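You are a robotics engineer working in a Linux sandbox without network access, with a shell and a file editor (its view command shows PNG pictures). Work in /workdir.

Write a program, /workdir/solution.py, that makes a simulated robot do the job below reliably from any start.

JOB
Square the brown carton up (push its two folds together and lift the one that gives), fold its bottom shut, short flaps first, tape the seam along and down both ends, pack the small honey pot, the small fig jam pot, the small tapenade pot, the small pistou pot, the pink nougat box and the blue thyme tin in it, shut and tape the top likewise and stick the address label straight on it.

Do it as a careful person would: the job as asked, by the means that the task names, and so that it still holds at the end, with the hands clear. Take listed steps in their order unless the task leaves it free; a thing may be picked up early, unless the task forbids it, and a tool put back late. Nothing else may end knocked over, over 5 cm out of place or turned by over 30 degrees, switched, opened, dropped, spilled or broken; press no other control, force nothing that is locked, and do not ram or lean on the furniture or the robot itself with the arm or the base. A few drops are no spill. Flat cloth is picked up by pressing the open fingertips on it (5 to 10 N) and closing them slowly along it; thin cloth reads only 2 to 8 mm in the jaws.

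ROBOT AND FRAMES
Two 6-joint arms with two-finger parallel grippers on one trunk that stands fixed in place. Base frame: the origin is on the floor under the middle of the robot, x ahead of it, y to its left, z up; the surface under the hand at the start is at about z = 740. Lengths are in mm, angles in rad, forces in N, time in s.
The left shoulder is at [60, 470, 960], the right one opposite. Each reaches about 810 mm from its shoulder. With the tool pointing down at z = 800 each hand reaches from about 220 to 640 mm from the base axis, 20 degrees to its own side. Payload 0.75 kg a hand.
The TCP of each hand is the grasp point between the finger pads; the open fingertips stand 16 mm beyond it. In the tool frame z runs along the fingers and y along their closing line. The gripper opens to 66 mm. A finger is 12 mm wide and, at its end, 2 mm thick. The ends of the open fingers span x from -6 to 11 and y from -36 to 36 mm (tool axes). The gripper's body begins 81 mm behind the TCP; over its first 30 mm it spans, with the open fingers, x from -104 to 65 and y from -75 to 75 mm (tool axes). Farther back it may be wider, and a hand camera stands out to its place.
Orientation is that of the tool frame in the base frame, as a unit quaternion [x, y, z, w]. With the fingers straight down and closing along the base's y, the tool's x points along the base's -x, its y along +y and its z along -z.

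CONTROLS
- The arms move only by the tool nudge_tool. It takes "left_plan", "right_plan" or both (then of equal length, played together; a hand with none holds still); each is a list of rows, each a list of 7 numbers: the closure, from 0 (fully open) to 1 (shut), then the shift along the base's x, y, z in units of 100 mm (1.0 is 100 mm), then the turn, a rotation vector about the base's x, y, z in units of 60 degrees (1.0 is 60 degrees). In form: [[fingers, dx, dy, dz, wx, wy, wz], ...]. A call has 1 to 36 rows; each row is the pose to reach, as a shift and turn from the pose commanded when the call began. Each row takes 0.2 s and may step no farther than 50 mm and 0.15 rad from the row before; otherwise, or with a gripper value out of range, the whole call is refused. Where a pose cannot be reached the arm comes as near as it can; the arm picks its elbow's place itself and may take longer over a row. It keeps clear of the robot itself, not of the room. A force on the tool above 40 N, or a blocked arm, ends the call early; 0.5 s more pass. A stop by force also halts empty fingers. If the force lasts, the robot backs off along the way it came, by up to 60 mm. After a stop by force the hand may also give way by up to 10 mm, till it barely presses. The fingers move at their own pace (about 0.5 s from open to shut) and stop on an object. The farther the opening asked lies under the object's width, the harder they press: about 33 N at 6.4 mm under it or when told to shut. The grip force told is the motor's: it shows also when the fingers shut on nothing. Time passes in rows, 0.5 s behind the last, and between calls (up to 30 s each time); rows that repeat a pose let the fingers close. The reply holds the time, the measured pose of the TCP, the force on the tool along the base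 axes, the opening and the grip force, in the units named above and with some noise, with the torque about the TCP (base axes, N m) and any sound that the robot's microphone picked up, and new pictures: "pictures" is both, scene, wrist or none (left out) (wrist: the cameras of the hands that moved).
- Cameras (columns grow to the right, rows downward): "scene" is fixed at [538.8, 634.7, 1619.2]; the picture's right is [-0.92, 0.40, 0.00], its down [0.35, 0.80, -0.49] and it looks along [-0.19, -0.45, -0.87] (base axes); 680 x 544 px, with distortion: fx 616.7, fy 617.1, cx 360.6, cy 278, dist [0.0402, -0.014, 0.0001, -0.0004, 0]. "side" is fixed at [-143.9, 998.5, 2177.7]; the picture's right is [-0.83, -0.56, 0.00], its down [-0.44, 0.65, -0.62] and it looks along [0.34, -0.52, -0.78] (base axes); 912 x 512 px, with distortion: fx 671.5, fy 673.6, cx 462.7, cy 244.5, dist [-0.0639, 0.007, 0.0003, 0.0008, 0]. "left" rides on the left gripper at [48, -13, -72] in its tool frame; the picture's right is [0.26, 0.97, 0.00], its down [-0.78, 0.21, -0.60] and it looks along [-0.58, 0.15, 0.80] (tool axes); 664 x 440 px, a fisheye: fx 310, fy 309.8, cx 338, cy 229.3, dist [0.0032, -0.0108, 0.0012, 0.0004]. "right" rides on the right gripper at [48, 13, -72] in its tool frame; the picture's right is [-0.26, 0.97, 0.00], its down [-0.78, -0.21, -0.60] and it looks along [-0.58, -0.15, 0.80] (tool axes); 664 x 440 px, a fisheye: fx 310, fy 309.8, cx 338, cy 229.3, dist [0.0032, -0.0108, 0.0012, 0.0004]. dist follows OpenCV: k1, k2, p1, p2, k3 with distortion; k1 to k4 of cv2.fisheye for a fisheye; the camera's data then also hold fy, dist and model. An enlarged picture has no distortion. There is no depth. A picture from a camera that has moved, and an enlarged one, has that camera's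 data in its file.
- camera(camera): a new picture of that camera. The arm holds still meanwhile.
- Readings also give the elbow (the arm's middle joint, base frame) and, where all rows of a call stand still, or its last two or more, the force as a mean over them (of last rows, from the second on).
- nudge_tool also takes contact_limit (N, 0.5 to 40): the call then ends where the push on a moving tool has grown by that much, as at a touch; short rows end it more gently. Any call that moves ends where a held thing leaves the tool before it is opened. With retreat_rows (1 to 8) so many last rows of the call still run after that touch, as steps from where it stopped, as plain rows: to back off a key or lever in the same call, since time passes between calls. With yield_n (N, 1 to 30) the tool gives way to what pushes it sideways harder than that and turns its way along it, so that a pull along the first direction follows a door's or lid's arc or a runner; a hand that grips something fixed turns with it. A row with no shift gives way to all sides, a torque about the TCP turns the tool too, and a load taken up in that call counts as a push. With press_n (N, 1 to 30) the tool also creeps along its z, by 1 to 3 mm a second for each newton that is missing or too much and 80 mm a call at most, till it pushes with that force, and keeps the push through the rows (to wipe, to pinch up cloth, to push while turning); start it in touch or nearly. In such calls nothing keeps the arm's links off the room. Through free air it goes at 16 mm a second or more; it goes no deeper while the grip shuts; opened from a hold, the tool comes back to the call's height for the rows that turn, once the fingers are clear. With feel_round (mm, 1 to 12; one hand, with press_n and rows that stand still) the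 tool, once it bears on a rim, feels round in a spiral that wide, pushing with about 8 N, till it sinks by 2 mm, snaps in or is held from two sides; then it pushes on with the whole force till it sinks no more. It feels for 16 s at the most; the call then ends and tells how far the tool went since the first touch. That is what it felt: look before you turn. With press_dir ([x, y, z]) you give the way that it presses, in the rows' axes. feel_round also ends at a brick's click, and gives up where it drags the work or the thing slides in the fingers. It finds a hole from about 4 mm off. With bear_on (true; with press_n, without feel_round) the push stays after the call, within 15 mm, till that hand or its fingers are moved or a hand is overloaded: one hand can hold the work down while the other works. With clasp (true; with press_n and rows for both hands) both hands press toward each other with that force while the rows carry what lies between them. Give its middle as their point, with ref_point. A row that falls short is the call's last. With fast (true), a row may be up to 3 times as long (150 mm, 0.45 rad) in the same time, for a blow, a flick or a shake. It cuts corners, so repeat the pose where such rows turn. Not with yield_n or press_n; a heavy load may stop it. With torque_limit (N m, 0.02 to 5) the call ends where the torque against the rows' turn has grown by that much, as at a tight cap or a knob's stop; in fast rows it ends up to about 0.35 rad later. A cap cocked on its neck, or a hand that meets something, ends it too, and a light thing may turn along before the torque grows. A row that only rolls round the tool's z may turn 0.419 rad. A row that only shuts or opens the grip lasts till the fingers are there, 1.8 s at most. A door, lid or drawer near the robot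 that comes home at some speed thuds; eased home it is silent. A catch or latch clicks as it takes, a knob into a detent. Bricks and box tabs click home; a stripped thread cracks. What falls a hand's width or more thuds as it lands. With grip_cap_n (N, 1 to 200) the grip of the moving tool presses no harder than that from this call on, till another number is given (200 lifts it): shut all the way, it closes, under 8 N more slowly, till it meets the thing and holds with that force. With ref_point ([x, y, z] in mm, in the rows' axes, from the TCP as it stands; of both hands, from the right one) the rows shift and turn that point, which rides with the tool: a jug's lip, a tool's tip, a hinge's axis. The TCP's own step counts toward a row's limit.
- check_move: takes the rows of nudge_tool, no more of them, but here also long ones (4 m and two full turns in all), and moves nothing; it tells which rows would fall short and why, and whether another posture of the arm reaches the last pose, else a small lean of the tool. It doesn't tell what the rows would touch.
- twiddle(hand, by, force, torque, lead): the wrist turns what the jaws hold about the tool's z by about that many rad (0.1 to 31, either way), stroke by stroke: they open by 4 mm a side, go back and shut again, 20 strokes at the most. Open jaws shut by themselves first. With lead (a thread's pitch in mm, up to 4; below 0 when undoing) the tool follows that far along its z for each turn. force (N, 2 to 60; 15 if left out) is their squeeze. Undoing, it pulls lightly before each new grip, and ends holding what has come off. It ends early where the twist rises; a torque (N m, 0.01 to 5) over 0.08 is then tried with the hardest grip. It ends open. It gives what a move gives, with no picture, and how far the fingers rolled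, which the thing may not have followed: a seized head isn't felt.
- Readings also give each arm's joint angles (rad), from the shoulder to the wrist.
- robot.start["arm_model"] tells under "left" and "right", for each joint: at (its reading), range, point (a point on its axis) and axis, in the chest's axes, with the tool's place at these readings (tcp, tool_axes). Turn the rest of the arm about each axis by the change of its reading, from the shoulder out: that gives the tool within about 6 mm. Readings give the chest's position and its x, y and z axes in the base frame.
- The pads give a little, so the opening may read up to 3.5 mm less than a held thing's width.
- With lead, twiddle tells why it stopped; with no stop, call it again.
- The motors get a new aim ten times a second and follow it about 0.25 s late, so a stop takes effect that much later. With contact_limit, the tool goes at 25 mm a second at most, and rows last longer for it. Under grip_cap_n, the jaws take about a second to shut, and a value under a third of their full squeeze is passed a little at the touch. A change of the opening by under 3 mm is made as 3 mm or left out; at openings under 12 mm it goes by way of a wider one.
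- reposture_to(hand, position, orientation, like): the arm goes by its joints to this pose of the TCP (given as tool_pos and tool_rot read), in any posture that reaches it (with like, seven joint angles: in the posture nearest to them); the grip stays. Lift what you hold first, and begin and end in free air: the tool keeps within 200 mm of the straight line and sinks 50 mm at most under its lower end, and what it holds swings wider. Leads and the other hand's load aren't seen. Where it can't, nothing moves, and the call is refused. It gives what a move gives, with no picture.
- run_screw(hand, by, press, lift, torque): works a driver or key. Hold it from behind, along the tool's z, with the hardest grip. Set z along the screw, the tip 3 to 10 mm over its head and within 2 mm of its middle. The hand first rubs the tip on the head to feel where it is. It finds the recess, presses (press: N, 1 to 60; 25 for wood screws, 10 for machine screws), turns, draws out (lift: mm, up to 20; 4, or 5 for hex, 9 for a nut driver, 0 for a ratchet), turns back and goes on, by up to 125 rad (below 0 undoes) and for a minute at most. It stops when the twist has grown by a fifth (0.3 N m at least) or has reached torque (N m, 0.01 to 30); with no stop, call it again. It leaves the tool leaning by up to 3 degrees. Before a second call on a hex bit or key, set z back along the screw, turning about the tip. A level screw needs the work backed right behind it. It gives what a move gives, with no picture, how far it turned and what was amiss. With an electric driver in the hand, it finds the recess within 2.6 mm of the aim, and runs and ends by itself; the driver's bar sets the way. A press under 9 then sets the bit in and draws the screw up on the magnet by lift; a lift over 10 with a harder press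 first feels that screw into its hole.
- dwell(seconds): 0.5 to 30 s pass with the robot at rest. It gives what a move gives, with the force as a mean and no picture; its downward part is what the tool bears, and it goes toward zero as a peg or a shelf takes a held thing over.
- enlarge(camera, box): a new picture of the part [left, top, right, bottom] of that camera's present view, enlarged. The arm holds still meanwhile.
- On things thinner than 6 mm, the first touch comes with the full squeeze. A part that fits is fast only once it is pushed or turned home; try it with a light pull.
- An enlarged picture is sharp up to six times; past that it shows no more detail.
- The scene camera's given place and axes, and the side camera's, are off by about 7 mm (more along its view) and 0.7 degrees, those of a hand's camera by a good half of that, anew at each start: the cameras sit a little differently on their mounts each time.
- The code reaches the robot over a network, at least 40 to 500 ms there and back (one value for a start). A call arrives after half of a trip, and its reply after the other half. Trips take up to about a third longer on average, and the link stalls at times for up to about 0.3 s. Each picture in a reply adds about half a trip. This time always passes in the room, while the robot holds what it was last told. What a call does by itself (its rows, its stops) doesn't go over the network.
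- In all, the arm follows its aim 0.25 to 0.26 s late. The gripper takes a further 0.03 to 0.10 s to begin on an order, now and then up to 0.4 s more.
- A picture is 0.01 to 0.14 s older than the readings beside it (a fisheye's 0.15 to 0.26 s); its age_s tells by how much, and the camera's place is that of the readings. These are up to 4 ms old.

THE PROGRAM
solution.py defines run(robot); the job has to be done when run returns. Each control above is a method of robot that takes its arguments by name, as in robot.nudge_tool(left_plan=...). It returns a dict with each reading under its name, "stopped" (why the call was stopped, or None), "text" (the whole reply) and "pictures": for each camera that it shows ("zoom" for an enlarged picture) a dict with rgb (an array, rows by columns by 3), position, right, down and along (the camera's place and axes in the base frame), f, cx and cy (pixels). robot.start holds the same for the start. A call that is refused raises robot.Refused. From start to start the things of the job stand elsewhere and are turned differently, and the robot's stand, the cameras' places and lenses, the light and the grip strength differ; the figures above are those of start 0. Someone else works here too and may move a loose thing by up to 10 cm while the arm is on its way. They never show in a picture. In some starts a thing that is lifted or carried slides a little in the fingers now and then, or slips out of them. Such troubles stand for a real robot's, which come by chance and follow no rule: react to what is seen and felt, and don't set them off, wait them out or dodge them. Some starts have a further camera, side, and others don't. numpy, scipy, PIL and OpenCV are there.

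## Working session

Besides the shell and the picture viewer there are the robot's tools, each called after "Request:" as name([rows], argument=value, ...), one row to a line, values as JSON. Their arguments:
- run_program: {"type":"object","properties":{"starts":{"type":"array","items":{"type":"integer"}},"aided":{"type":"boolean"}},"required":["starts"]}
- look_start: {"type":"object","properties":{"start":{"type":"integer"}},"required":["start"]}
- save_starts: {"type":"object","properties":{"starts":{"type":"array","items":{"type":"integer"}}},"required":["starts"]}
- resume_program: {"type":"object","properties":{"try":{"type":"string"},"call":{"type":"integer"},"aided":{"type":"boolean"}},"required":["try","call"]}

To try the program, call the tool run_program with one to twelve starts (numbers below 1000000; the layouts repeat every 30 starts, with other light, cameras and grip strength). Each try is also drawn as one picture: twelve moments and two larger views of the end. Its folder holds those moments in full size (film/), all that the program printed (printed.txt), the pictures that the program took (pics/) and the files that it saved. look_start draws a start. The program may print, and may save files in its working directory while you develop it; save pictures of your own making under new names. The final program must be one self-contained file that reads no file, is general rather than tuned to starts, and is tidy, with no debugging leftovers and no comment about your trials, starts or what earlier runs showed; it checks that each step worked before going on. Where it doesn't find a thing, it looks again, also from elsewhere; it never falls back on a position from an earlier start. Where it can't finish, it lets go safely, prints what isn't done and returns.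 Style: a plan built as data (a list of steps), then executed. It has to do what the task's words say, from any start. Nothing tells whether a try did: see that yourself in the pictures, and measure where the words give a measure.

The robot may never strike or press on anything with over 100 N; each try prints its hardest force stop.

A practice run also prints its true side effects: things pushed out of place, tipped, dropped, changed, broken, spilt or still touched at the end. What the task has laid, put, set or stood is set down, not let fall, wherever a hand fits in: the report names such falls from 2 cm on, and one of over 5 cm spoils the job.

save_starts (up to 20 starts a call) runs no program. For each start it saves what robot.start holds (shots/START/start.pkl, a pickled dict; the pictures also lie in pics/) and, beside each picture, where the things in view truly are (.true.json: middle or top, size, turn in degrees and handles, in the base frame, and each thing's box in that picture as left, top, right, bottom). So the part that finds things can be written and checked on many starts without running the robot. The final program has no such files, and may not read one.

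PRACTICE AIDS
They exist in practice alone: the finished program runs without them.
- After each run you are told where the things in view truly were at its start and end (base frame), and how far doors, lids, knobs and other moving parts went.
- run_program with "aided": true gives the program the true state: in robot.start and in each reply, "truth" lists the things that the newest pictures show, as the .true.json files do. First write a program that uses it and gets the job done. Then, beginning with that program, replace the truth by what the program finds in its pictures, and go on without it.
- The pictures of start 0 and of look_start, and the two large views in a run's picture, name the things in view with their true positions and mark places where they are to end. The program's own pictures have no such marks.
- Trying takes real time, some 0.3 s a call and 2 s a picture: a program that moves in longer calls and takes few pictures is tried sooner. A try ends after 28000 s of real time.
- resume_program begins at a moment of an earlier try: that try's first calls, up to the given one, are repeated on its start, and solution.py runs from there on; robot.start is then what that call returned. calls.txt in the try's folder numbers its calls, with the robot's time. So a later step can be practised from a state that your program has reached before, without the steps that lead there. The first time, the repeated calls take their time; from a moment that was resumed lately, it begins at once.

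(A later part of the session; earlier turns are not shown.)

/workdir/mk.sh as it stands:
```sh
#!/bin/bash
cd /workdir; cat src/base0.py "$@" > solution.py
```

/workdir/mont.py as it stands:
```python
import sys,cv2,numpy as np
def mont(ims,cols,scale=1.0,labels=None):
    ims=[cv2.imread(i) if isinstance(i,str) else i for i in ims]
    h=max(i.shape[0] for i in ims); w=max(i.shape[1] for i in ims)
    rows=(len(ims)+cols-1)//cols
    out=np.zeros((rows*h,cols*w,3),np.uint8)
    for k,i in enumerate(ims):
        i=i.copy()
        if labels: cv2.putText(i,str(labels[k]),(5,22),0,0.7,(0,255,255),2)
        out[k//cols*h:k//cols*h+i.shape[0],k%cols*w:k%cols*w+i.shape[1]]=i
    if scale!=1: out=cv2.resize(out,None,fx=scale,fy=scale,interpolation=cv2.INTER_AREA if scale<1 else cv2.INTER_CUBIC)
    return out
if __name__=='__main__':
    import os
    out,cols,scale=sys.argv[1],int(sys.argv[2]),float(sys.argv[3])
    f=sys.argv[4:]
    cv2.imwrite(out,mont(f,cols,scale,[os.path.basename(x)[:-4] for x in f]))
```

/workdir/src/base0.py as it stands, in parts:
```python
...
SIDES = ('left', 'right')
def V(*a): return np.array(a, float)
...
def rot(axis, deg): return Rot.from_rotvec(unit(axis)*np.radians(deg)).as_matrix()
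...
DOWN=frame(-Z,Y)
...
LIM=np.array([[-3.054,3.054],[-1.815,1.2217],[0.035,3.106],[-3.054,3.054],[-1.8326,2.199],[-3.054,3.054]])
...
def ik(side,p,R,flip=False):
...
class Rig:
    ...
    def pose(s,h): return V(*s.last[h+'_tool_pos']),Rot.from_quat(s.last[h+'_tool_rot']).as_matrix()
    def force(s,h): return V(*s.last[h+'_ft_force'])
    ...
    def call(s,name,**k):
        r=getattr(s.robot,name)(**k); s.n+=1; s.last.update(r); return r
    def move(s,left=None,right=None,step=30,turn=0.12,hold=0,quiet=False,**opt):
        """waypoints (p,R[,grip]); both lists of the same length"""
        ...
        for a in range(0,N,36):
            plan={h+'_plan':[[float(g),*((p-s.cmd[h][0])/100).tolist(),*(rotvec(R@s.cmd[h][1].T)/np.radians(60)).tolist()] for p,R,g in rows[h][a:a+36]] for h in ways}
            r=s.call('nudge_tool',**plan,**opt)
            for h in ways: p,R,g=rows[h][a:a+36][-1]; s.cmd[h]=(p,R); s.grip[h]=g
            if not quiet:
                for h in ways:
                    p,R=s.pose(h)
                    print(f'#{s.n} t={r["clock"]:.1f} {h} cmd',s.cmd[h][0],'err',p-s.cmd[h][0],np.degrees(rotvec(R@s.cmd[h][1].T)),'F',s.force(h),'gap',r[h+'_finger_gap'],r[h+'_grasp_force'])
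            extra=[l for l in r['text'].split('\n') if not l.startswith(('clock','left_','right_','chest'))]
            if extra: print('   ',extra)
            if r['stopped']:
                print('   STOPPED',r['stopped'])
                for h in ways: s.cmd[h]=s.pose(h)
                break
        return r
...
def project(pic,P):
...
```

View /workdir/v/a.png

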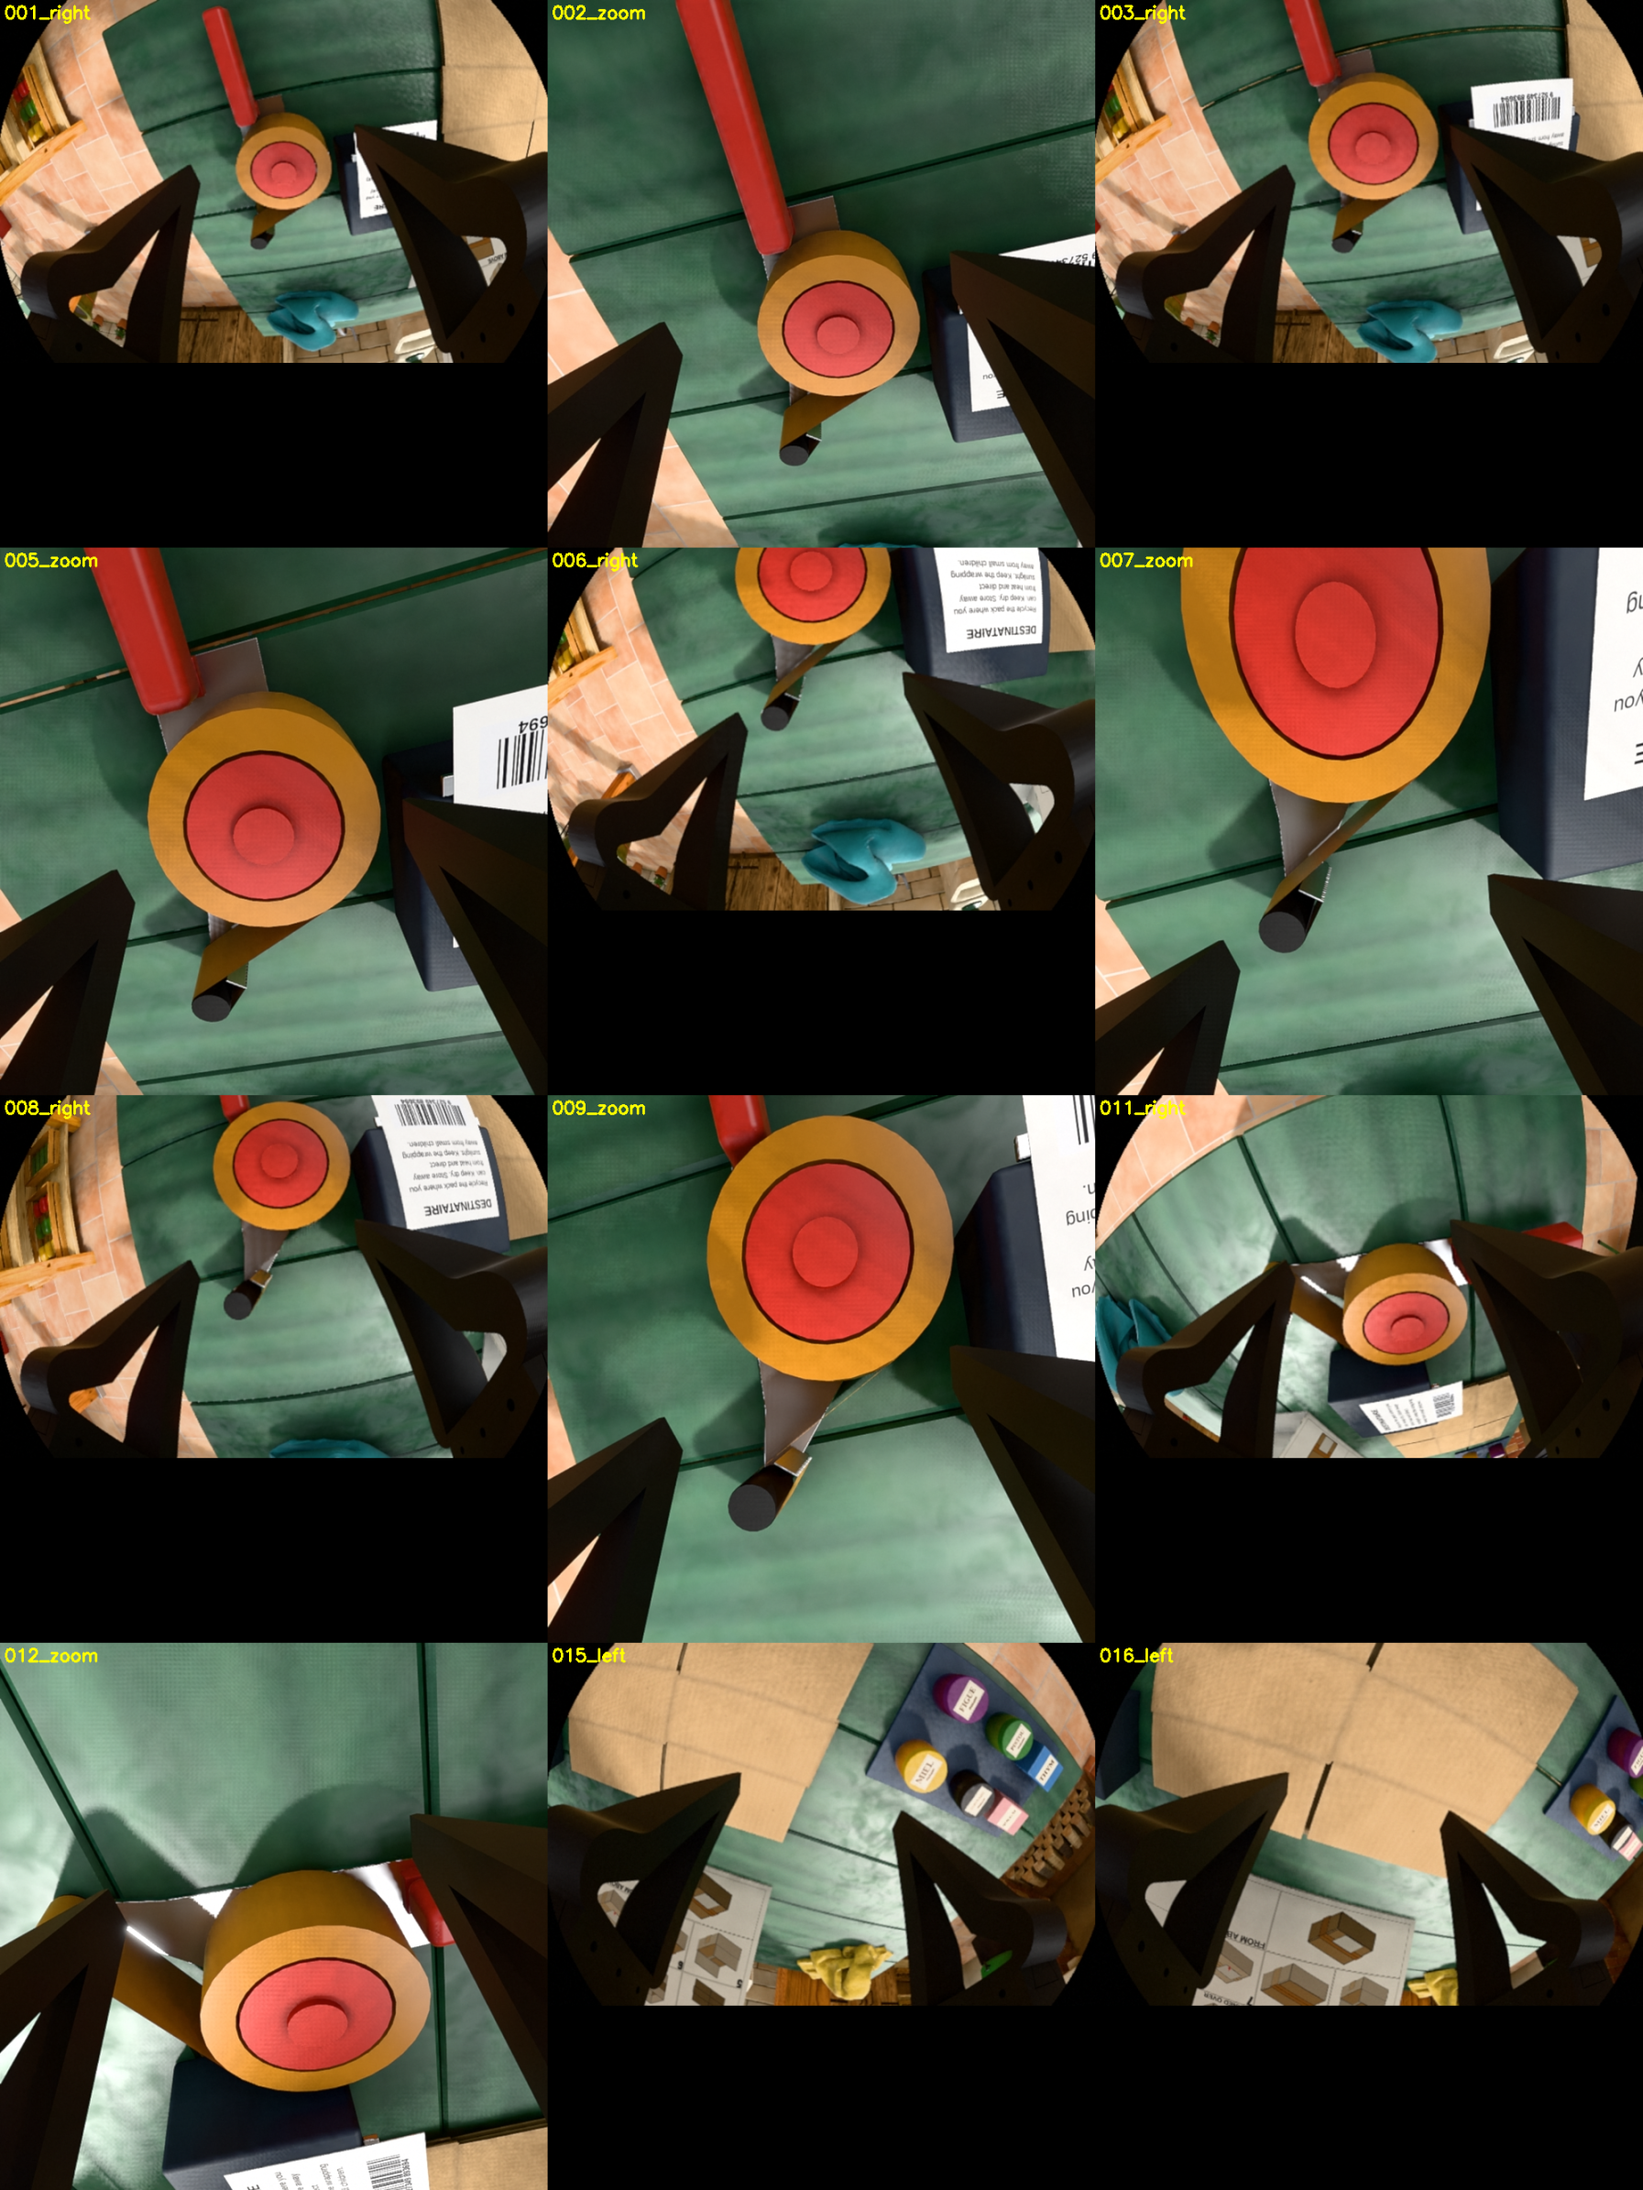

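```bash
cd /workdir; python3 - <<'E'
import json,glob
names={}
for i in range(30):
    T={}
    for f in glob.glob(f'shots/{i}/pics/*.true.json'):
        for t in json.load(open(f))['things']: T[t['name']]=t; names.setdefault(t['name'],t)
    f=lambda n:(T[n]['centre'][:2],T[n]['yaw']) if n in T else None
    print(i,'C',f('brown carton'),'G',f('red tape gun'),'L',f('address label'),'B',f('preserves board'),'honey',f('small honey pot'),'tin',f('blue thyme tin'))
for n,t in names.items():
    if 'flap' not in n: print({k:v for k,v in t.items() if k!='box'})
E
```

```text
0 C ([409.0, 116.0], -98.0) G None L ([486.0, -254.0], -89.0) B None honey ([521.0, 449.0], -68.0) tin ([401.0, 307.0], -68.0)
1 C ([405.0, 110.0], -94.0) G None L ([487.0, -258.0], -93.0) B None honey ([563.0, 401.0], -116.0) tin ([377.0, 393.0], -116.0)
2 C ([457.0, 126.0], -86.0) G None L ([564.0, -255.0], -95.0) B ([540.0, 403.0], 156.0) honey ([547.0, 310.0], 156.0) tin ([532.0, 495.0], 156.0)
3 C ([440.0, 125.0], -90.0) G None L ([492.0, -265.0], -90.0) B ([349.0, 409.0], -179.0) honey ([395.0, 328.0], -179.0) tin ([304.0, 490.0], -179.0)
4 C ([483.0, 119.0], -99.0) G None L ([521.0, -252.0], -97.0) B ([414.0, 399.0], 137.0) honey ([391.0, 309.0], 137.0) tin ([437.0, 489.0], 137.0)
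5 C ([437.0, 124.0], -67.0) G None L ([542.0, -265.0], -90.0) B ([450.0, 424.0], -106.0) honey ([541.0, 444.0], -106.0) tin ([359.0, 404.0], -106.0)
6 C ([490.0, 125.0], -90.0) G None L ([542.0, -265.0], -90.0) B None honey ([494.0, 508.0], -55.0) tin ([411.0, 342.0], -55.0)
7 C ([390.0, 75.0], -90.0) G None L ([442.0, -315.0], -90.0) B None honey ([499.0, 408.0], -88.0) tin ([339.0, 314.0], -88.0)
8 C ([490.0, 125.0], -90.0) G None L ([542.0, -265.0], -90.0) B None honey ([397.0, 388.0], 97.0) tin ([549.0, 496.0], 97.0)
9 C ([367.0, 104.0], -80.0) G None L ([470.0, -263.0], -91.0) B None honey ([414.0, 413.0], -78.0) tin ([271.0, 293.0], -78.0)
10 C ([381.0, 119.0], -99.0) G None L ([440.0, -253.0], -88.0) B ([373.0, 396.0], 115.0) honey ([317.0, 321.0], 115.0) tin ([428.0, 470.0], 115.0)
11 C ([445.0, 127.0], -85.0) G None L ([552.0, -251.0], -88.0) B None honey ([465.0, 363.0], 133.0) tin ([526.0, 539.0], 133.0)
12 C ([407.0, 124.0], -80.0) G None L ([446.0, -258.0], -87.0) B ([397.0, 427.0], 68.0) honey ([304.0, 417.0], 68.0) tin ([489.0, 437.0], 68.0)
13 C ([440.0, 125.0], -90.0) G None L ([492.0, -265.0], -90.0) B None honey ([346.0, 492.0], -14.0) tin ([392.0, 312.0], -14.0)
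14 C ([440.0, 125.0], -90.0) G None L ([492.0, -265.0], -90.0) B ([471.0, 353.0], 91.0) honey ([389.0, 308.0], 91.0) tin ([553.0, 398.0], 91.0)
15 C ([433.0, 112.0], -98.0) G None L ([492.0, -265.0], -90.0) B ([461.0, 408.0], 100.0) honey ([389.0, 350.0], 100.0) tin ([534.0, 466.0], 100.0)
16 C ([357.0, 73.0], -86.0) G None L ([431.0, -306.0], -84.0) B ([398.0, 380.0], -14.0) honey ([375.0, 471.0], -14.0) tin ([420.0, 290.0], -14.0)
17 C ([451.0, 89.0], -99.0) G None L ([573.0, -302.0], -86.0) B None honey ([516.0, 375.0], -93.0) tin ([348.0, 295.0], -93.0)
18 C ([434.0, 68.0], -80.0) G None L ([457.0, -307.0], -86.0) B None honey ([392.0, 293.0], 122.0) tin ([485.0, 454.0], 122.0)
19 C ([421.0, 94.0], -81.0) G None L ([498.0, -314.0], -90.0) B None honey ([502.0, 315.0], 172.0) tin ([437.0, 489.0], 172.0)
20 C ([397.0, 91.0], -82.0) G None L ([519.0, -304.0], -85.0) B ([463.0, 330.0], -95.0) honey ([548.0, 367.0], -95.0) tin ([378.0, 293.0], -95.0)
21 C ([431.0, 132.0], -97.0) G None L ([482.0, -257.0], -91.0) B None honey ([534.0, 410.0], -104.0) tin ([354.0, 363.0], -104.0)
22 C ([451.0, 119.0], -99.0) G None L ([518.0, -257.0], -91.0) B None honey ([547.0, 390.0], -134.0) tin ([367.0, 440.0], -134.0)
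23 C ([440.0, 125.0], -90.0) G None L ([492.0, -265.0], -90.0) B ([397.0, 370.0], -177.0) honey ([445.0, 290.0], -177.0) tin ([349.0, 449.0], -177.0)
24 C ([403.0, 68.0], -86.0) G None L ([451.0, -292.0], -103.0) B None honey ([315.0, 296.0], 104.0) tin ([454.0, 420.0], 104.0)
25 C ([408.0, 107.0], -75.0) G None L ([509.0, -304.0], -92.0) B None honey ([357.0, 478.0], 1.0) tin ([448.0, 315.0], 1.0)
26 C ([391.0, 127.0], -91.0) G None L ([487.0, -255.0], -88.0) B ([490.0, 404.0], -41.0) honey ([511.0, 495.0], -41.0) tin ([470.0, 313.0], -41.0)
27 C ([398.0, 152.0], -67.0) G None L ([492.0, -265.0], -90.0) B None honey ([430.0, 389.0], 105.0) tin ([566.0, 517.0], 105.0)
28 C ([350.0, 33.0], -63.0) G None L ([467.0, -308.0], -83.0) B None honey ([415.0, 289.0], 150.0) tin ([421.0, 475.0], 150.0)
29 C ([394.0, 66.0], -84.0) G None L ([517.0, -300.0], -92.0) B None honey ([518.0, 345.0], -147.0) tin ([355.0, 436.0], -147.0)
{'name': 'brown carton', 'centre': [409.0, 116.0, 742.0], 'size': [210.0, 91.0, 4.0], 'yaw': -98.0, 'tilt': 0, 'foot_top_z': [740.0, 743.0]}
{'name': 'small honey pot', 'centre': [521.0, 449.0, 769.0], 'size': [49.0, 49.0, 42.0], 'yaw': -68.0, 'tilt': 0, 'foot_top_z': [748.0, 790.0]}
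{'name': 'brown carton inside', 'top': [370.0, 122.0, 838.0], 'size': [198.0, 178.0], 'yaw': -98.0}
{'name': 'small fig jam pot', 'centre': [554.0, 368.0, 769.0], 'size': [49.0, 49.0, 42.0], 'yaw': -68.0, 'tilt': 0, 'foot_top_z': [748.0, 790.0]}
{'name': 'small tapenade pot', 'centre': [445.0, 419.0, 769.0], 'size': [49.0, 49.0, 42.0], 'yaw': -68.0, 'tilt': 0, 'foot_top_z': [748.0, 790.0]}
{'name': 'small pistou pot', 'centre': [477.0, 337.0, 769.0], 'size': [49.0, 49.0, 42.0], 'yaw': -68.0, 'tilt': 0, 'foot_top_z': [748.0, 790.0]}
{'name': 'pink nougat box', 'centre': [369.0, 389.0, 762.0], 'size': [40.0, 70.0, 28.0], 'yaw': -68.0, 'tilt': 0, 'foot_top_z': [748.0, 776.0]}
{'name': 'blue thyme tin', 'centre': [401.0, 307.0, 765.0], 'size': [45.0, 62.0, 34.0], 'yaw': -68.0, 'tilt': 0, 'foot_top_z': [748.0, 782.0]}
{'name': 'address label', 'centre': [486.0, -254.0, 815.0], 'size': [92.0, 110.0, 0.0], 'yaw': -89.0, 'tilt': 0, 'foot_top_z': [814.0, 816.0]}
{'name': 'brown carton back wall', 'centre': [383.0, -72.0, 752.0], 'moves': 'turns', 'axis': [-0.99, 0.14, 0.0], 'pivot': [368.0, -176.0, 750.0], 'now': 178.0, 'shut_open': [90.0, 0.0]}
{'name': 'brown carton left wall', 'centre': [410.0, 126.0, 749.0], 'moves': 'turns', 'axis': [-0.99, 0.14, 0.0], 'pivot': [397.0, 32.0, 751.0], 'now': 2.0, 'shut_open': [90.0, 0.0]}
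{'name': 'brown carton right wall', 'centre': [390.0, -89.0, 745.0], 'moves': 'turns', 'axis': [-1.0, 0.07, 0.0], 'pivot': [397.0, 6.0, 743.0], 'now': 2.0, 'shut_open': [90.0, 0.0]}
{'name': 'preserves board', 'centre': [540.0, 403.0, 744.0], 'size': [180.0, 250.0, 8.0], 'yaw': 156.0, 'tilt': 0, 'foot_top_z': [740.0, 748.0]}
```

```bash
cd /workdir; cat > exp/e2.py <<'E'
def run(robot):
    g=Rig(robot); rng=np.random.default_rng(0); log=[]
    def snap(h):
        r=g.call('camera',camera=h)
        p=r['pictures'][h]
        log.append(dict(h=h,cam={k:v for k,v in p.items() if k!='rgb'},truth=r['truth'],q=g.q(h),pose=g.pose(h),cmd=g.cmd[h],F=g.force(h),T=r[h+'_ft_torque']))
    g.move(right=(V(350,-350,1000),DOWN),quiet=True)
    for h,s in (('left',1),('right',-1)):
        snap(h); n=0
        while n<30:
            p=V(rng.uniform(280,500),s*rng.uniform(-30,380),rng.uniform(880,1050))
            R=rot(X,s*rng.uniform(-50,15))@rot(Y,rng.uniform(-20,35))@rot(Z,-s*rng.uniform(-40,110))@DOWN
            q=ik(h,p,R)
            if q is None or (q<LIM[:,0]+.15).any() or (q>LIM[:,1]-.15).any() or abs(q[4])<.35 or abs(q[3])>1.6: continue
            cam=p+R@V(48,0,-72); al=R@V(-.58,-.15*-s,.8); hit=cam+al*(740-cam[2])/al[2]
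            if al[2]>-.4 or np.linalg.norm(hit[:2]-V(420,100 if h=='left' else -50))>170: continue
            g.move(**{h:(p,R)},step=45,turn=.14,hold=2,quiet=True); snap(h); n+=1
        g.move(**{h:(V(350,s*400,1000),DOWN)},quiet=True)
    pickle.dump(log,open('log.pkl','wb'))
E
sed -i "s/if not l.startswith(('clock','left_','right_','chest'))/if not l.startswith(('clock','left_','right_','chest','left joints','right joints'))/" src/base0.py; ./mk.sh exp/e2.py
```

```text
(no output)
```

Request:
run_program(starts=[3], aided=true)

```text
start 3: the program crashed; ended at 4 s after 2 calls; force stops 0; side effects: none; picture: runs/005_start3/film.png
truly, at the start (base frame, mm): brown carton middle [440.0, 125.0, 742.0], turned -90.0 degrees; small honey pot middle [395.0, 328.0, 769.0], turned -179.0 degrees; brown carton inside top [400.0, 125.0, 838.0], turned -90.0 degrees; small fig jam pot middle [307.0, 326.0, 769.0], turned -179.0 degrees; small tapenade pot middle [393.0, 410.0, 769.0], turned -179.0 degrees; small pistou pot middle [305.0, 408.0, 769.0], turned -179.0 degrees; pink nougat box middle [392.0, 492.0, 762.0], turned -179.0 degrees; blue thyme tin middle [304.0, 490.0, 765.0], turned -179.0 degrees; address label middle [492.0, -265.0, 815.0], turned -90.0 degrees; brown carton back bottom flap middle [346.0, -65.0, 752.0], turned to 0.0 degrees (shut 90.0, open 0.0); brown carton back wall middle [440.0, -65.0, 752.0], turned to 178.0 degrees (shut 90.0, open 0.0); brown carton left bottom flap middle [350.0, 135.0, 749.0], turned to 0.0 degrees (shut 90.0, open 0.0); brown carton front bottom flap middle [346.0, 125.0, 742.0], turned to 0.0 degrees (shut 90.0, open 0.0); brown carton left wall middle [440.0, 135.0, 749.0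], turned to 2.0 degrees (shut 90.0, open 0.0); preserves board middle [349.0, 409.0, 744.0], turned -179.0 degrees; brown carton back top flap middle [534.0, -65.0, 752.0], turned to 0.0 degrees (shut 90.0, open 0.0)
truly, at the end (base frame, mm): brown carton middle [440.0, 125.0, 742.0], turned -90.0 degrees; small honey pot middle [395.0, 328.0, 769.0], turned -179.0 degrees; brown carton inside top [400.0, 125.0, 838.0], turned -90.0 degrees; small fig jam pot middle [307.0, 326.0, 769.0], turned -179.0 degrees; small tapenade pot middle [393.0, 410.0, 769.0], turned -179.0 degrees; small pistou pot middle [305.0, 408.0, 769.0], turned -179.0 degrees; pink nougat box middle [392.0, 492.0, 762.0], turned -179.0 degrees; blue thyme tin middle [304.0, 490.0, 765.0], turned -179.0 degrees; address label middle [492.0, -265.0, 815.0], turned -90.0 degrees; red tape gun middle [440.0, -400.0, 769.0], turned 0.0 degrees; preserves board middle [349.0, 409.0, 744.0], turned -179.0 degrees; label feeder middle [520.0, -265.0, 777.0], turned -90.0 degrees; brown carton right bottom flap middle [350.0, -75.0, 745.0], turned to -0.0 degrees (shut 90.0, open 0.0); brown carton back bottom flap middle [346.0, -65.0, 752.0], turned to 0.0 degrees (shut 90.0, open 0.0); brown carton right wall middle [440.0, -75.0, 745.0], turned to 2.0 degrees (shut 90.0, open 0.0); brown carton back wall middle [440.0, -65.0, 752.0], turned to 178.0 degrees (shut 90.0, open 0.0)
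truly, parts that move: brown carton back bottom flap turns from 90 (shut) to 0 (open) degrees: 0 at the start, 0 to 0 on the way, 0 at the end; brown carton back wall turns from 90 (shut) to 0 (open) degrees: 178 at the start, 178 to 178 on the way, 178 at the end; brown carton left bottom flap turns from 90 (shut) to 0 (open) degrees: 0 at the start, 0 to 0 on the way, 0 at the end; brown carton front bottom flap turns from 90 (shut) to 0 (open) degrees: 0 at the start, 0 to 0 on the way, 0 at the end; brown carton left wall turns from 90 (shut) to 0 (open) degrees: 2 at the start, 2 to 2 on the way, 2 at the end; brown carton back top flap turns from 90 (shut) to 0 (open) degrees: 0 at the start, 0 to 0 on the way, 0 at the end; brown carton right bottom flap turns from 90 (shut) to 0 (open) degrees: -0 at the start, -0 to -0 on the way, -0 at the end; brown carton right wall turns from 90 (shut) to 0 (open) degrees: 2 at the start, 2 to 2 on the way, 2 at the end
Traceback (most recent call last):
  File "solution.py", line 94, in run
    snap(h); n=0
    ~~~~^^^
  File "solution.py", line 91, in snap
    log.append(dict(h=h,cam={k:v for k,v in p.items() if k!='rgb'},truth=r['truth'],q=g.q(h),pose=g.pose(h),cmd=g.cmd[h],F=g.force(h),T=r[h+'_ft_torque']))
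                                                                                                                                        ~^^^^^^^^^^^^^^^^
KeyError: 'left_ft_torque'
```

```bash
cd /workdir; ls runs/*/ | tail; python3 - <<'E'
import pickle,glob
L=pickle.load(open(sorted(glob.glob('runs/*/log.pkl'))[-1],'rb'))
print(len(L)); S={}
for l in L:
    for t in (l['truth']['things'] if isinstance(l['truth'],dict) else l['truth']): S[t['name']]=t
for t in S.values(): print(t)
print(L[5]['truth'])
E
```

```text
printed.txt
solution.py

runs/005_start3/:
calls.txt
film
film.png
pics
printed.txt
solution.pyTraceback (most recent call last):
  File "<stdin>", line 2, in <module>
IndexError: list index out of range
```

```bash
cd /workdir; sed -i "s/T=r\[h+'_ft_torque'\]/T=g.last[h+'_ft_torque']/" exp/e2.py; ./mk.sh exp/e2.py
```

```text
(no output)
```

Request:
run_program(starts=[3], aided=true)

```text
start 3: the program ran to its end; ended at 210 s after 125 calls; force stops 0; side effects: none; picture: runs/006_start3/film.png
truly, at the start (base frame, mm): brown carton middle [440.0, 125.0, 742.0], turned -90.0 degrees; small honey pot middle [395.0, 328.0, 769.0], turned -179.0 degrees; brown carton inside top [400.0, 125.0, 838.0], turned -90.0 degrees; small fig jam pot middle [307.0, 326.0, 769.0], turned -179.0 degrees; small tapenade pot middle [393.0, 410.0, 769.0], turned -179.0 degrees; small pistou pot middle [305.0, 408.0, 769.0], turned -179.0 degrees; pink nougat box middle [392.0, 492.0, 762.0], turned -179.0 degrees; blue thyme tin middle [304.0, 490.0, 765.0], turned -179.0 degrees; address label middle [492.0, -265.0, 815.0], turned -90.0 degrees; brown carton back bottom flap middle [346.0, -65.0, 752.0], turned to 0.0 degrees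 (shut 90.0, open 0.0); brown carton back wall middle [440.0, -65.0, 752.0], turned to 178.0 degrees (shut 90.0, open 0.0); brown carton left bottom flap middle [350.0, 135.0, 749.0], turned to 0.0 degrees (shut 90.0, open 0.0); brown carton front bottom flap middle [346.0, 125.0, 742.0], turned to 0.0 degrees (shut 90.0, open 0.0); brown carton left wall middle [440.0, 135.0, 749.0], turned to 2.0 degrees (shut 90.0, open 0.0); preserves board middle [349.0, 409.0, 744.0], turned -179.0 degrees; brown carton back top flap middle [534.0, -65.0, 752.0], turned to 0.0 degrees (shut 90.0, open 0.0)
truly, at the end (base frame, mm): brown carton middle [440.0, 125.0, 742.0], turned -90.0 degrees; small honey pot middle [395.0, 328.0, 769.0], turned -179.0 degrees; brown carton inside top [400.0, 125.0, 838.0], turned -90.0 degrees; small fig jam pot middle [307.0, 326.0, 769.0], turned -179.0 degrees; small tapenade pot middle [393.0, 410.0, 769.0], turned -179.0 degrees; small pistou pot middle [305.0, 408.0, 769.0], turned -179.0 degrees; pink nougat box middle [392.0, 492.0, 762.0], turned -179.0 degrees; blue thyme tin middle [304.0, 490.0, 765.0], turned -179.0 degrees; address label middle [492.0, -265.0, 815.0], turned -90.0 degrees; preserves board middle [349.0, 409.0, 744.0], turned -179.0 degrees; red tape gun middle [440.0, -400.0, 769.0], turned 0.0 degrees; label feeder middle [520.0, -265.0, 777.0], turned -90.0 degrees; brown carton left bottom flap middle [350.0, 135.0, 749.0], turned to 0.0 degrees (shut 90.0, open 0.0); brown carton left wall middle [440.0, 135.0, 749.0], turned to 2.0 degrees (shut 90.0, open 0.0); brown carton front bottom flap middle [346.0, 125.0, 742.0], turned to 0.0 degrees (shut 90.0, open 0.0); brown carton left top flap middle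 [530.0, 135.0, 749.0], turned to 0.0 degrees (shut 90.0, open 0.0)
truly, parts that move: brown carton back bottom flap turns from 90 (shut) to 0 (open) degrees: 0 at the start, 0 to 0 on the way, 0 at the end; brown carton back wall turns from 90 (shut) to 0 (open) degrees: 178 at the start, 178 to 178 on the way, 178 at the end; brown carton left bottom flap turns from 90 (shut) to 0 (open) degrees: 0 at the start, 0 to 0 on the way, 0 at the end; brown carton front bottom flap turns from 90 (shut) to 0 (open) degrees: 0 at the start, 0 to 0 on the way, 0 at the end; brown carton left wall turns from 90 (shut) to 0 (open) degrees: 2 at the start, 2 to 2 on the way, 2 at the end; brown carton back top flap turns from 90 (shut) to 0 (open) degrees: 0 at the start, 0 to 0 on the way, 0 at the end; brown carton left top flap turns from 90 (shut) to 0 (open) degrees: 0 at the start, 0 to 0 on the way, 0 at the end; brown carton front top flap turns from 90 (shut) to 0 (open) degrees: 0 at the start, 0 to 0 on the way, 0 at the end
```

```bash
cd /workdir; python3 - <<'E'
import pickle,glob
L=pickle.load(open(sorted(glob.glob('runs/*/log.pkl'))[-1],'rb'))
print(len(L)); S={}
for l in L:
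    for t in (l['truth']['things'] if isinstance(l['truth'],dict) else l['truth']): S[t['name']]=t
for t in S.values():
    if 'pot' not in t['name'] and 'top flap' not in t['name']: print(t)
E
```

```text
62
{'name': 'brown carton', 'centre': [440.0, 125.0, 742.0], 'size': [210.0, 91.0, 4.0], 'yaw': -90.0, 'tilt': 0, 'foot_top_z': [740.0, 743.0]}
{'name': 'brown carton inside', 'top': [400.0, 125.0, 838.0], 'size': [198.0, 178.0], 'yaw': -90.0}
{'name': 'pink nougat box', 'centre': [392.0, 492.0, 762.0], 'size': [40.0, 70.0, 28.0], 'yaw': -179.0, 'tilt': 0, 'foot_top_z': [748.0, 776.0]}
{'name': 'blue thyme tin', 'centre': [304.0, 490.0, 765.0], 'size': [45.0, 62.0, 34.0], 'yaw': -179.0, 'tilt': 0, 'foot_top_z': [748.0, 782.0]}
{'name': 'address label', 'centre': [492.0, -265.0, 815.0], 'size': [92.0, 110.0, 0.0], 'yaw': -90.0, 'tilt': 0, 'foot_top_z': [814.0, 816.0]}
{'name': 'red tape gun', 'centre': [440.0, -400.0, 769.0], 'size': [307.0, 125.0, 58.0], 'yaw': 0.0, 'tilt': 0, 'foot_top_z': [740.0, 798.0], 'handles': [[347.0, -417.0, 769.0]]}
{'name': 'preserves board', 'centre': [349.0, 409.0, 744.0], 'size': [180.0, 250.0, 8.0], 'yaw': -179.0, 'tilt': 0, 'foot_top_z': [740.0, 748.0]}
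{'name': 'label feeder', 'centre': [520.0, -265.0, 777.0], 'size': [120.0, 118.0, 75.0], 'yaw': -90.0, 'tilt': 0, 'foot_top_z': [740.0, 815.0]}
{'name': 'brown carton back bottom flap', 'centre': [346.0, -65.0, 752.0], 'handles': [[306.0, -99.0, 752.0]], 'moves': 'turns', 'axis': [0.0, -1.0, 0.0], 'pivot': [394.0, -65.0, 752.0], 'now': 0.0, 'shut_open': [90.0, 0.0]}
{'name': 'brown carton back wall', 'centre': [440.0, -65.0, 752.0], 'moves': 'turns', 'axis': [-1.0, 0.0, 0.0], 'pivot': [440.0, -170.0, 750.0], 'now': 178.0, 'shut_open': [90.0, 0.0]}
{'name': 'brown carton left bottom flap', 'centre': [350.0, 135.0, 749.0], 'handles': [[310.0, 104.0, 750.0]], 'moves': 'turns', 'axis': [0.0, -1.0, 0.03], 'pivot': [398.0, 135.0, 749.0], 'now': 0.0, 'shut_open': [90.0, 0.0]}
{'name': 'brown carton left wall', 'centre': [440.0, 135.0, 749.0], 'moves': 'turns', 'axis': [-1.0, 0.0, 0.0], 'pivot': [440.0, 40.0, 751.0], 'now': 2.0, 'shut_open': [90.0, 0.0]}
{'name': 'brown carton front bottom flap', 'centre': [346.0, 125.0, 742.0], 'handles': [[306.0, 159.0, 742.0]], 'moves': 'turns', 'axis': [0.0, 1.0, 0.0], 'pivot': [394.0, 125.0, 742.0], 'now': 0.0, 'shut_open': [90.0, 0.0]}
{'name': 'brown carton right bottom flap', 'centre': [350.0, -75.0, 745.0], 'handles': [[310.0, -44.0, 744.0]], 'moves': 'turns', 'axis': [0.0, 1.0, -0.03], 'pivot': [398.0, -75.0, 745.0], 'now': -0.0, 'shut_open': [90.0, 0.0]}
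{'name': 'brown carton right wall', 'centre': [440.0, -75.0, 745.0], 'moves': 'turns', 'axis': [-1.0, 0.0, 0.0], 'pivot': [440.0, 20.0, 743.0], 'now': 2.0, 'shut_open': [90.0, 0.0]}
```

```bash
cd /workdir; python3 - <<'E'
import pickle,glob,json
L=pickle.load(open('runs/006_start3/log.pkl','rb'))
print(type(L[3]['truth']), sum('box' in t for l in L for t in (l['truth']['things'] if isinstance(l['truth'],dict) else l['truth'])))
print(L[3]['cam'])
print([ (t['name'],t.get('box')) for t in json.load(open('shots/3/pics/000_right.true.json'))['things']])
print(sorted(glob.glob('runs/006_start3/pics/*'))[6:16])
E
```

```text
<class 'list'> 0
{'position': array([ 312.4,   -5.3, 1016.1]), 'right': array([-0.7267,  0.685 , -0.0502]), 'down': array([0.4671, 0.5465, 0.6952]), 'along': array([ 0.5038,  0.4817, -0.7171]), 'f': 310.0, 'cx': 338.0, 'cy': 229.3, 'fy': 309.8, 'dist': array([ 0.0032, -0.0108,  0.0012,  0.0004]), 'model': 'fisheye', 'age_s': 0.221}
[('brown carton', None), ('small honey pot', [607, 73, 670, 146]), ('brown carton inside', None), ('small fig jam pot', [593, -15, 661, 72]), ('small tapenade pot', [650, 78, 677, 132]), ('small pistou pot', None), ('pink nougat box', None), ('blue thyme tin', None), ('address label', [111, 244, 190, 317]), ('brown carton back bottom flap', [158, 25, 395, 175]), ('brown carton back wall', [197, 125, 410, 237]), ('brown carton left bottom flap', [375, -23, 595, 152]), ('brown carton front bottom flap', [368, -26, 593, 147]), ('brown carton left wall', [395, 82, 580, 211]), ('preserves board', [531, -58, 682, 166]), ('brown carton back top flap', [239, 210, 415, 292])]
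['runs/006_start3/pics/000_side.json', 'runs/006_start3/pics/000_side.png', 'runs/006_start3/pics/002_left.json', 'runs/006_start3/pics/002_left.png', 'runs/006_start3/pics/005_left.json', 'runs/006_start3/pics/005_left.png', 'runs/006_start3/pics/007_left.json', 'runs/006_start3/pics/007_left.png', 'runs/006_start3/pics/010_left.json', 'runs/006_start3/pics/010_left.png']
```

```bash
cd /workdir; cat > dev.py <<'E'
exec(open('/workdir/src/base0.py').read())
import glob,os
from mont import mont
def rundir(n):
    d=sorted(glob.glob('/workdir/runs/*'),key=lambda x:int(os.path.basename(x).split('_')[0]))
    return d[-1] if n=='last' else [x for x in d if int(os.path.basename(x).split('_')[0])==int(n)][0]
def load(f):
    p=json.load(open(f[:-4]+'.json')); p={k:(np.array(v,float) if isinstance(v,list) else v) for k,v in p.items()}
    p['rgb']=cv2.imread(f)[:,:,::-1].copy(); return p
def draw(img,pic,segs,col=(0,0,255),s=1):
    for a,b in segs:
        P=np.linspace(a,b,12)
        if ((P-pic['position'])@pic['along']).min()<5: continue
        cv2.polylines(img,[np.round(((project(pic,P)+.5)*s-.5)*16).astype(np.int32)],False,col,1,cv2.LINE_AA,4)
def bgr(pic,s=1):
    im=pic['rgb'][:,:,::-1].copy()
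    return im if s==1 else cv2.resize(im,None,fx=s,fy=s,interpolation=cv2.INTER_CUBIC)
def loop(P): return [(np.array(P[i],float),np.array(P[(i+1)%len(P)],float)) for i in range(len(P))]
def rect(c,sx,sy,yaw,z):
    R=rot(Z,yaw); return loop([V(c[0],c[1],z)+R@V(a*sx/2,b*sy/2,0) for a,b in((1,1),(1,-1),(-1,-1),(-1,1))])
def show(ims,cols,scale=1,labels=None,name='a'): cv2.imwrite(f'/workdir/v/{name}.png',mont(ims,cols,scale,labels))
E
python3 - <<'E'
from dev import *
F=[f for f in sorted(glob.glob('runs/006_start3/pics/*.png')) if not os.path.basename(f).startswith('000')]
print(len(F))
segs=rect((440,-65),91,210,0,753.5)+rect((440,-65),283,204,0,753.5)+rect((440,135),276,184,0,751)+rect((492,-265),92,110,-90,815.5)+rect((349,409),180,250,-179,748)+rect((304,490),45,62,-179,782)+rect((392,492),40,70,-179,776)
ims=[]
for i in (1,5,9,33,38,44):
    p=load(F[i]); im=bgr(p); draw(im,p,segs); ims.append(im)
show(ims,3,0.9)
E
```

```text
62
```

View /workdir/v/a.png

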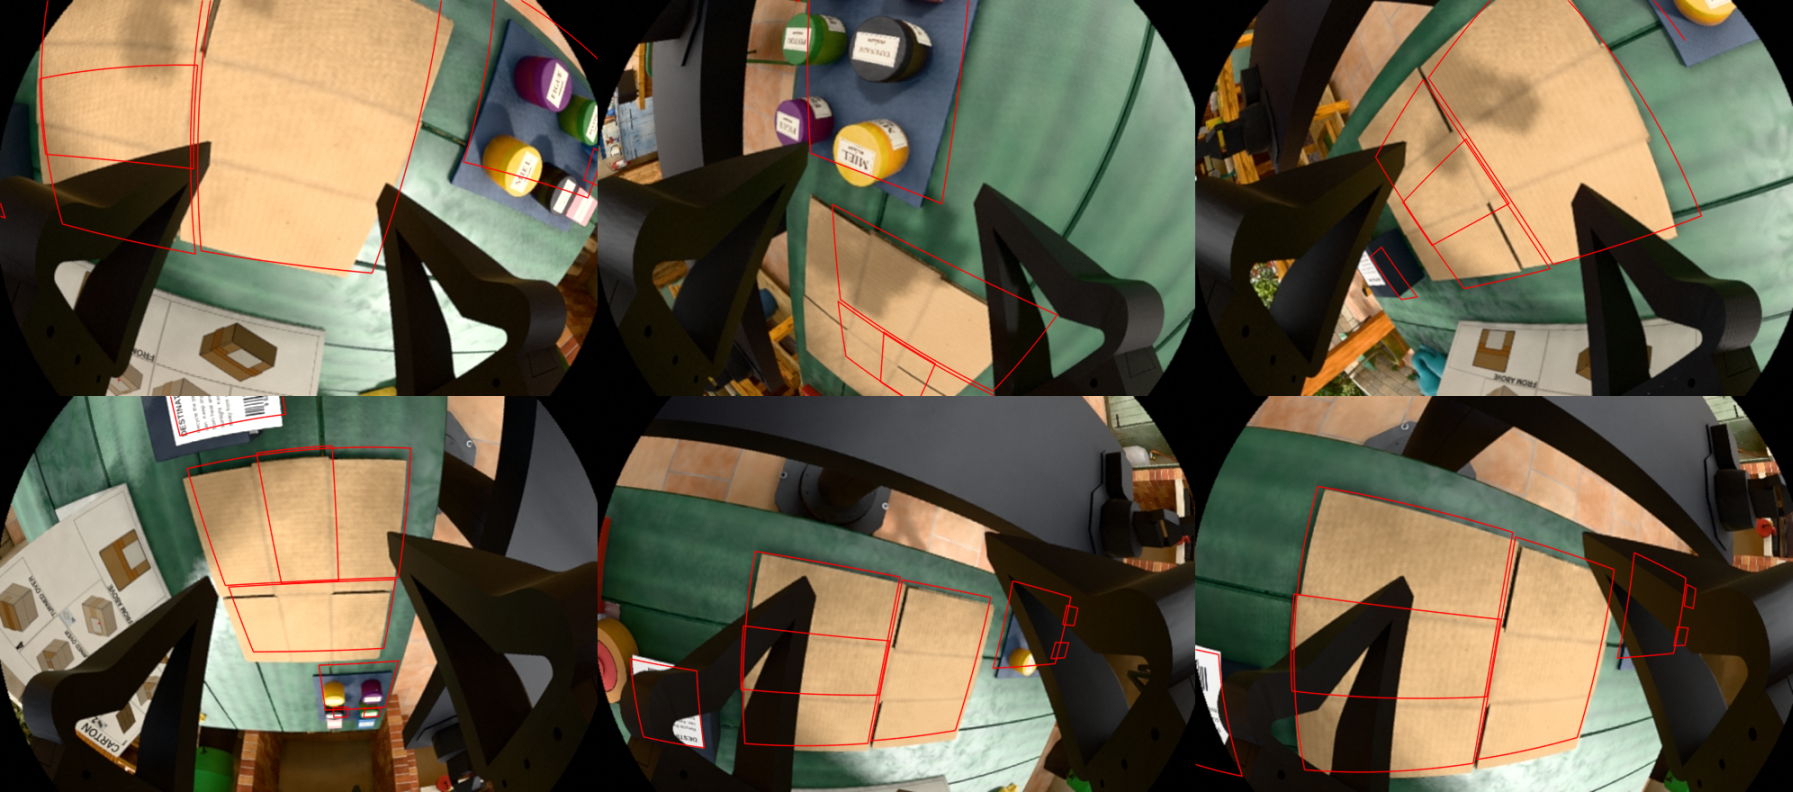

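```bash
cd /workdir; cat > src/vis0.py <<'E'
from scipy.optimize import least_squares
from scipy.ndimage import map_coordinates
def rays(pic,uv):
    uv=np.atleast_2d(uv); x=(uv[:,0]-pic['cx'])/pic['f']; y=(uv[:,1]-pic['cy'])/pic.get('fy',pic['f']); k=pic.get('dist')
    if pic.get('model')=='fisheye':
        r=np.maximum(np.hypot(x,y),1e-9); t=r.copy()
        for _ in range(6): t2=t*t; t=r/(1+t2*(k[0]+t2*(k[1]+t2*(k[2]+t2*k[3]))))
        d=np.column_stack([x/r*np.sin(t),y/r*np.sin(t),np.cos(t)])
    else:
        if k is not None:
            x0,y0=x,y
            for _ in range(6):
                r2=x*x+y*y; m=1+r2*(k[0]+r2*(k[1]+r2*k[4])); x,y=(x0-2*k[2]*x*y-k[3]*(r2+2*x*x))/m,(y0-k[2]*(r2+2*y*y)-2*k[3]*x*y)/m
        d=np.column_stack([x,y,np.ones_like(x)]); d/=np.linalg.norm(d,axis=1)[:,None]
    return d@np.array([pic['right'],pic['down'],pic['along']])
def camR(pic):
    u,_,v=np.linalg.svd(np.array([pic['right'],pic['down'],pic['along']]).T); return u@v
def placed(pic,p,R):
    q=dict(pic); q['position']=p; q['right'],q['down'],q['along']=R.T; return q
def shifted(pic,d):
    return placed(pic,V(*pic['position'])+d[:3],Rot.from_rotvec(np.radians(d[3:6])).as_matrix()@camR(pic))
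def on_plane(pic,uv,z):
    d=rays(pic,uv); o=V(*pic['position']); return o+d*((z-o[2])/d[:,2])[:,None]
def cast(o,D,boxes):
    """boxes: (c,R,half). returns distance, face id"""
    best=np.full(len(D),np.inf); face=np.full(len(D),-1)
    for i,(c,R,h) in enumerate(boxes):
        ol=(o-c)@R; dl=D@R; dl=np.where(np.abs(dl)<1e-9,1e-9,dl)
        a=(-h-ol)/dl; b=(h-ol)/dl; lo=np.minimum(a,b); t0=lo.max(1); t1=np.maximum(a,b).min(1)
        hit=(t0<t1)&(t0>0)&(t0<best); best[hit]=t0[hit]; face[hit]=(3*i+lo.argmax(1))[hit]
    return best,face
def box_samples(boxes,step=12,margin=4):
    I,P,T=[],[],[]
    for i,(c,R,h) in enumerate(boxes):
        for a in range(3):
            if h[a]<margin+2: continue
            s=np.linspace(-h[a]+margin,h[a]-margin,max(2,int(2*h[a]/step)))
            b,d=(a+1)%3,(a+2)%3
            for sb in(-1,1):
                for sd in(-1,1):
                    p=np.zeros((len(s),3)); p[:,a]=s/h[a]; p[:,b]=sb; p[:,d]=sd
                    P.append(p); T.append(np.tile(np.eye(3)[a],(len(s),1))); I+=[i]*len(s)
    return np.array(I),np.vstack(P),np.vstack(T)
def world(boxes,I,P):
    C=np.array([b[0] for b in boxes]); R=np.array([b[1] for b in boxes]); H=np.array([b[2] for b in boxes])
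    return C[I]+np.einsum('nij,nj->ni',R[I],P*H[I])
def outline(pic,boxes,step=12):
    I,P,T=box_samples(boxes,step); W=world(boxes,I,P); Tw=np.einsum('nij,nj->ni',np.array([b[1] for b in boxes])[I],T)
    o=V(*pic['position']); d=W-o; dist=np.linalg.norm(d,axis=1); d/=dist[:,None]
    n=np.cross(d,Tw); n/=np.linalg.norm(n,axis=1)[:,None]+1e-9
    e=(0.15/dist)[:,None]; ta,fa=cast(o,d+n*e,boxes); tb,fb=cast(o,d-n*e,boxes)
    far=(3.0/pic['f']); fa2=cast(o,d+n*far,boxes)[1]; fb2=cast(o,d-n*far,boxes)[1]
    sg=np.where((fa<0)&(fa2<0)&(fb>=0),1,np.where((fb<0)&(fb2<0)&(fa>=0),-1,0))
    ok=(sg!=0)&(d@V(*pic['along'])>0.3)
    I,P,W,n,Tw=I[ok],P[ok],W[ok],n[ok]*sg[ok,None],Tw[ok]
    uv=project(pic,W); t=project(pic,W+Tw)-uv; t/=np.linalg.norm(t,axis=1)[:,None]; N=t[:,::-1]*[1,-1]
    N*=np.sign(((project(pic,W+n)-uv)*N).sum(1))[:,None]
    return I,P,uv,N
def profile(img,uv,N,L):
    s=np.arange(-L,L+1.); x=uv[:,0,None]+N[:,0,None]*s; y=uv[:,1,None]+N[:,1,None]*s
    return cv2.remap(img,x.astype(np.float32),y.astype(np.float32),cv2.INTER_LINEAR,borderMode=cv2.BORDER_CONSTANT,borderValue=0)
E
python3 - <<'E'
from dev import *
exec(open('src/vis0.py').read())
F=[f for f in sorted(glob.glob('runs/006_start3/pics/*.png')) if not os.path.basename(f).startswith('000')]
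ims=[]
for h in SIDES:
    A=np.array([cv2.imread(f).max(2) for f in F if h in f]); m=np.percentile(A,80,axis=0)
    mask=cv2.dilate((m<85).astype(np.uint8),np.ones((7,7)))
    np.save(f'v/mask_{h}.npy',mask); ims.append(cv2.cvtColor(np.where(mask,m,255).astype(np.uint8),cv2.COLOR_GRAY2BGR))
show(ims,2,0.6)
E
```

```text
(no output)
```

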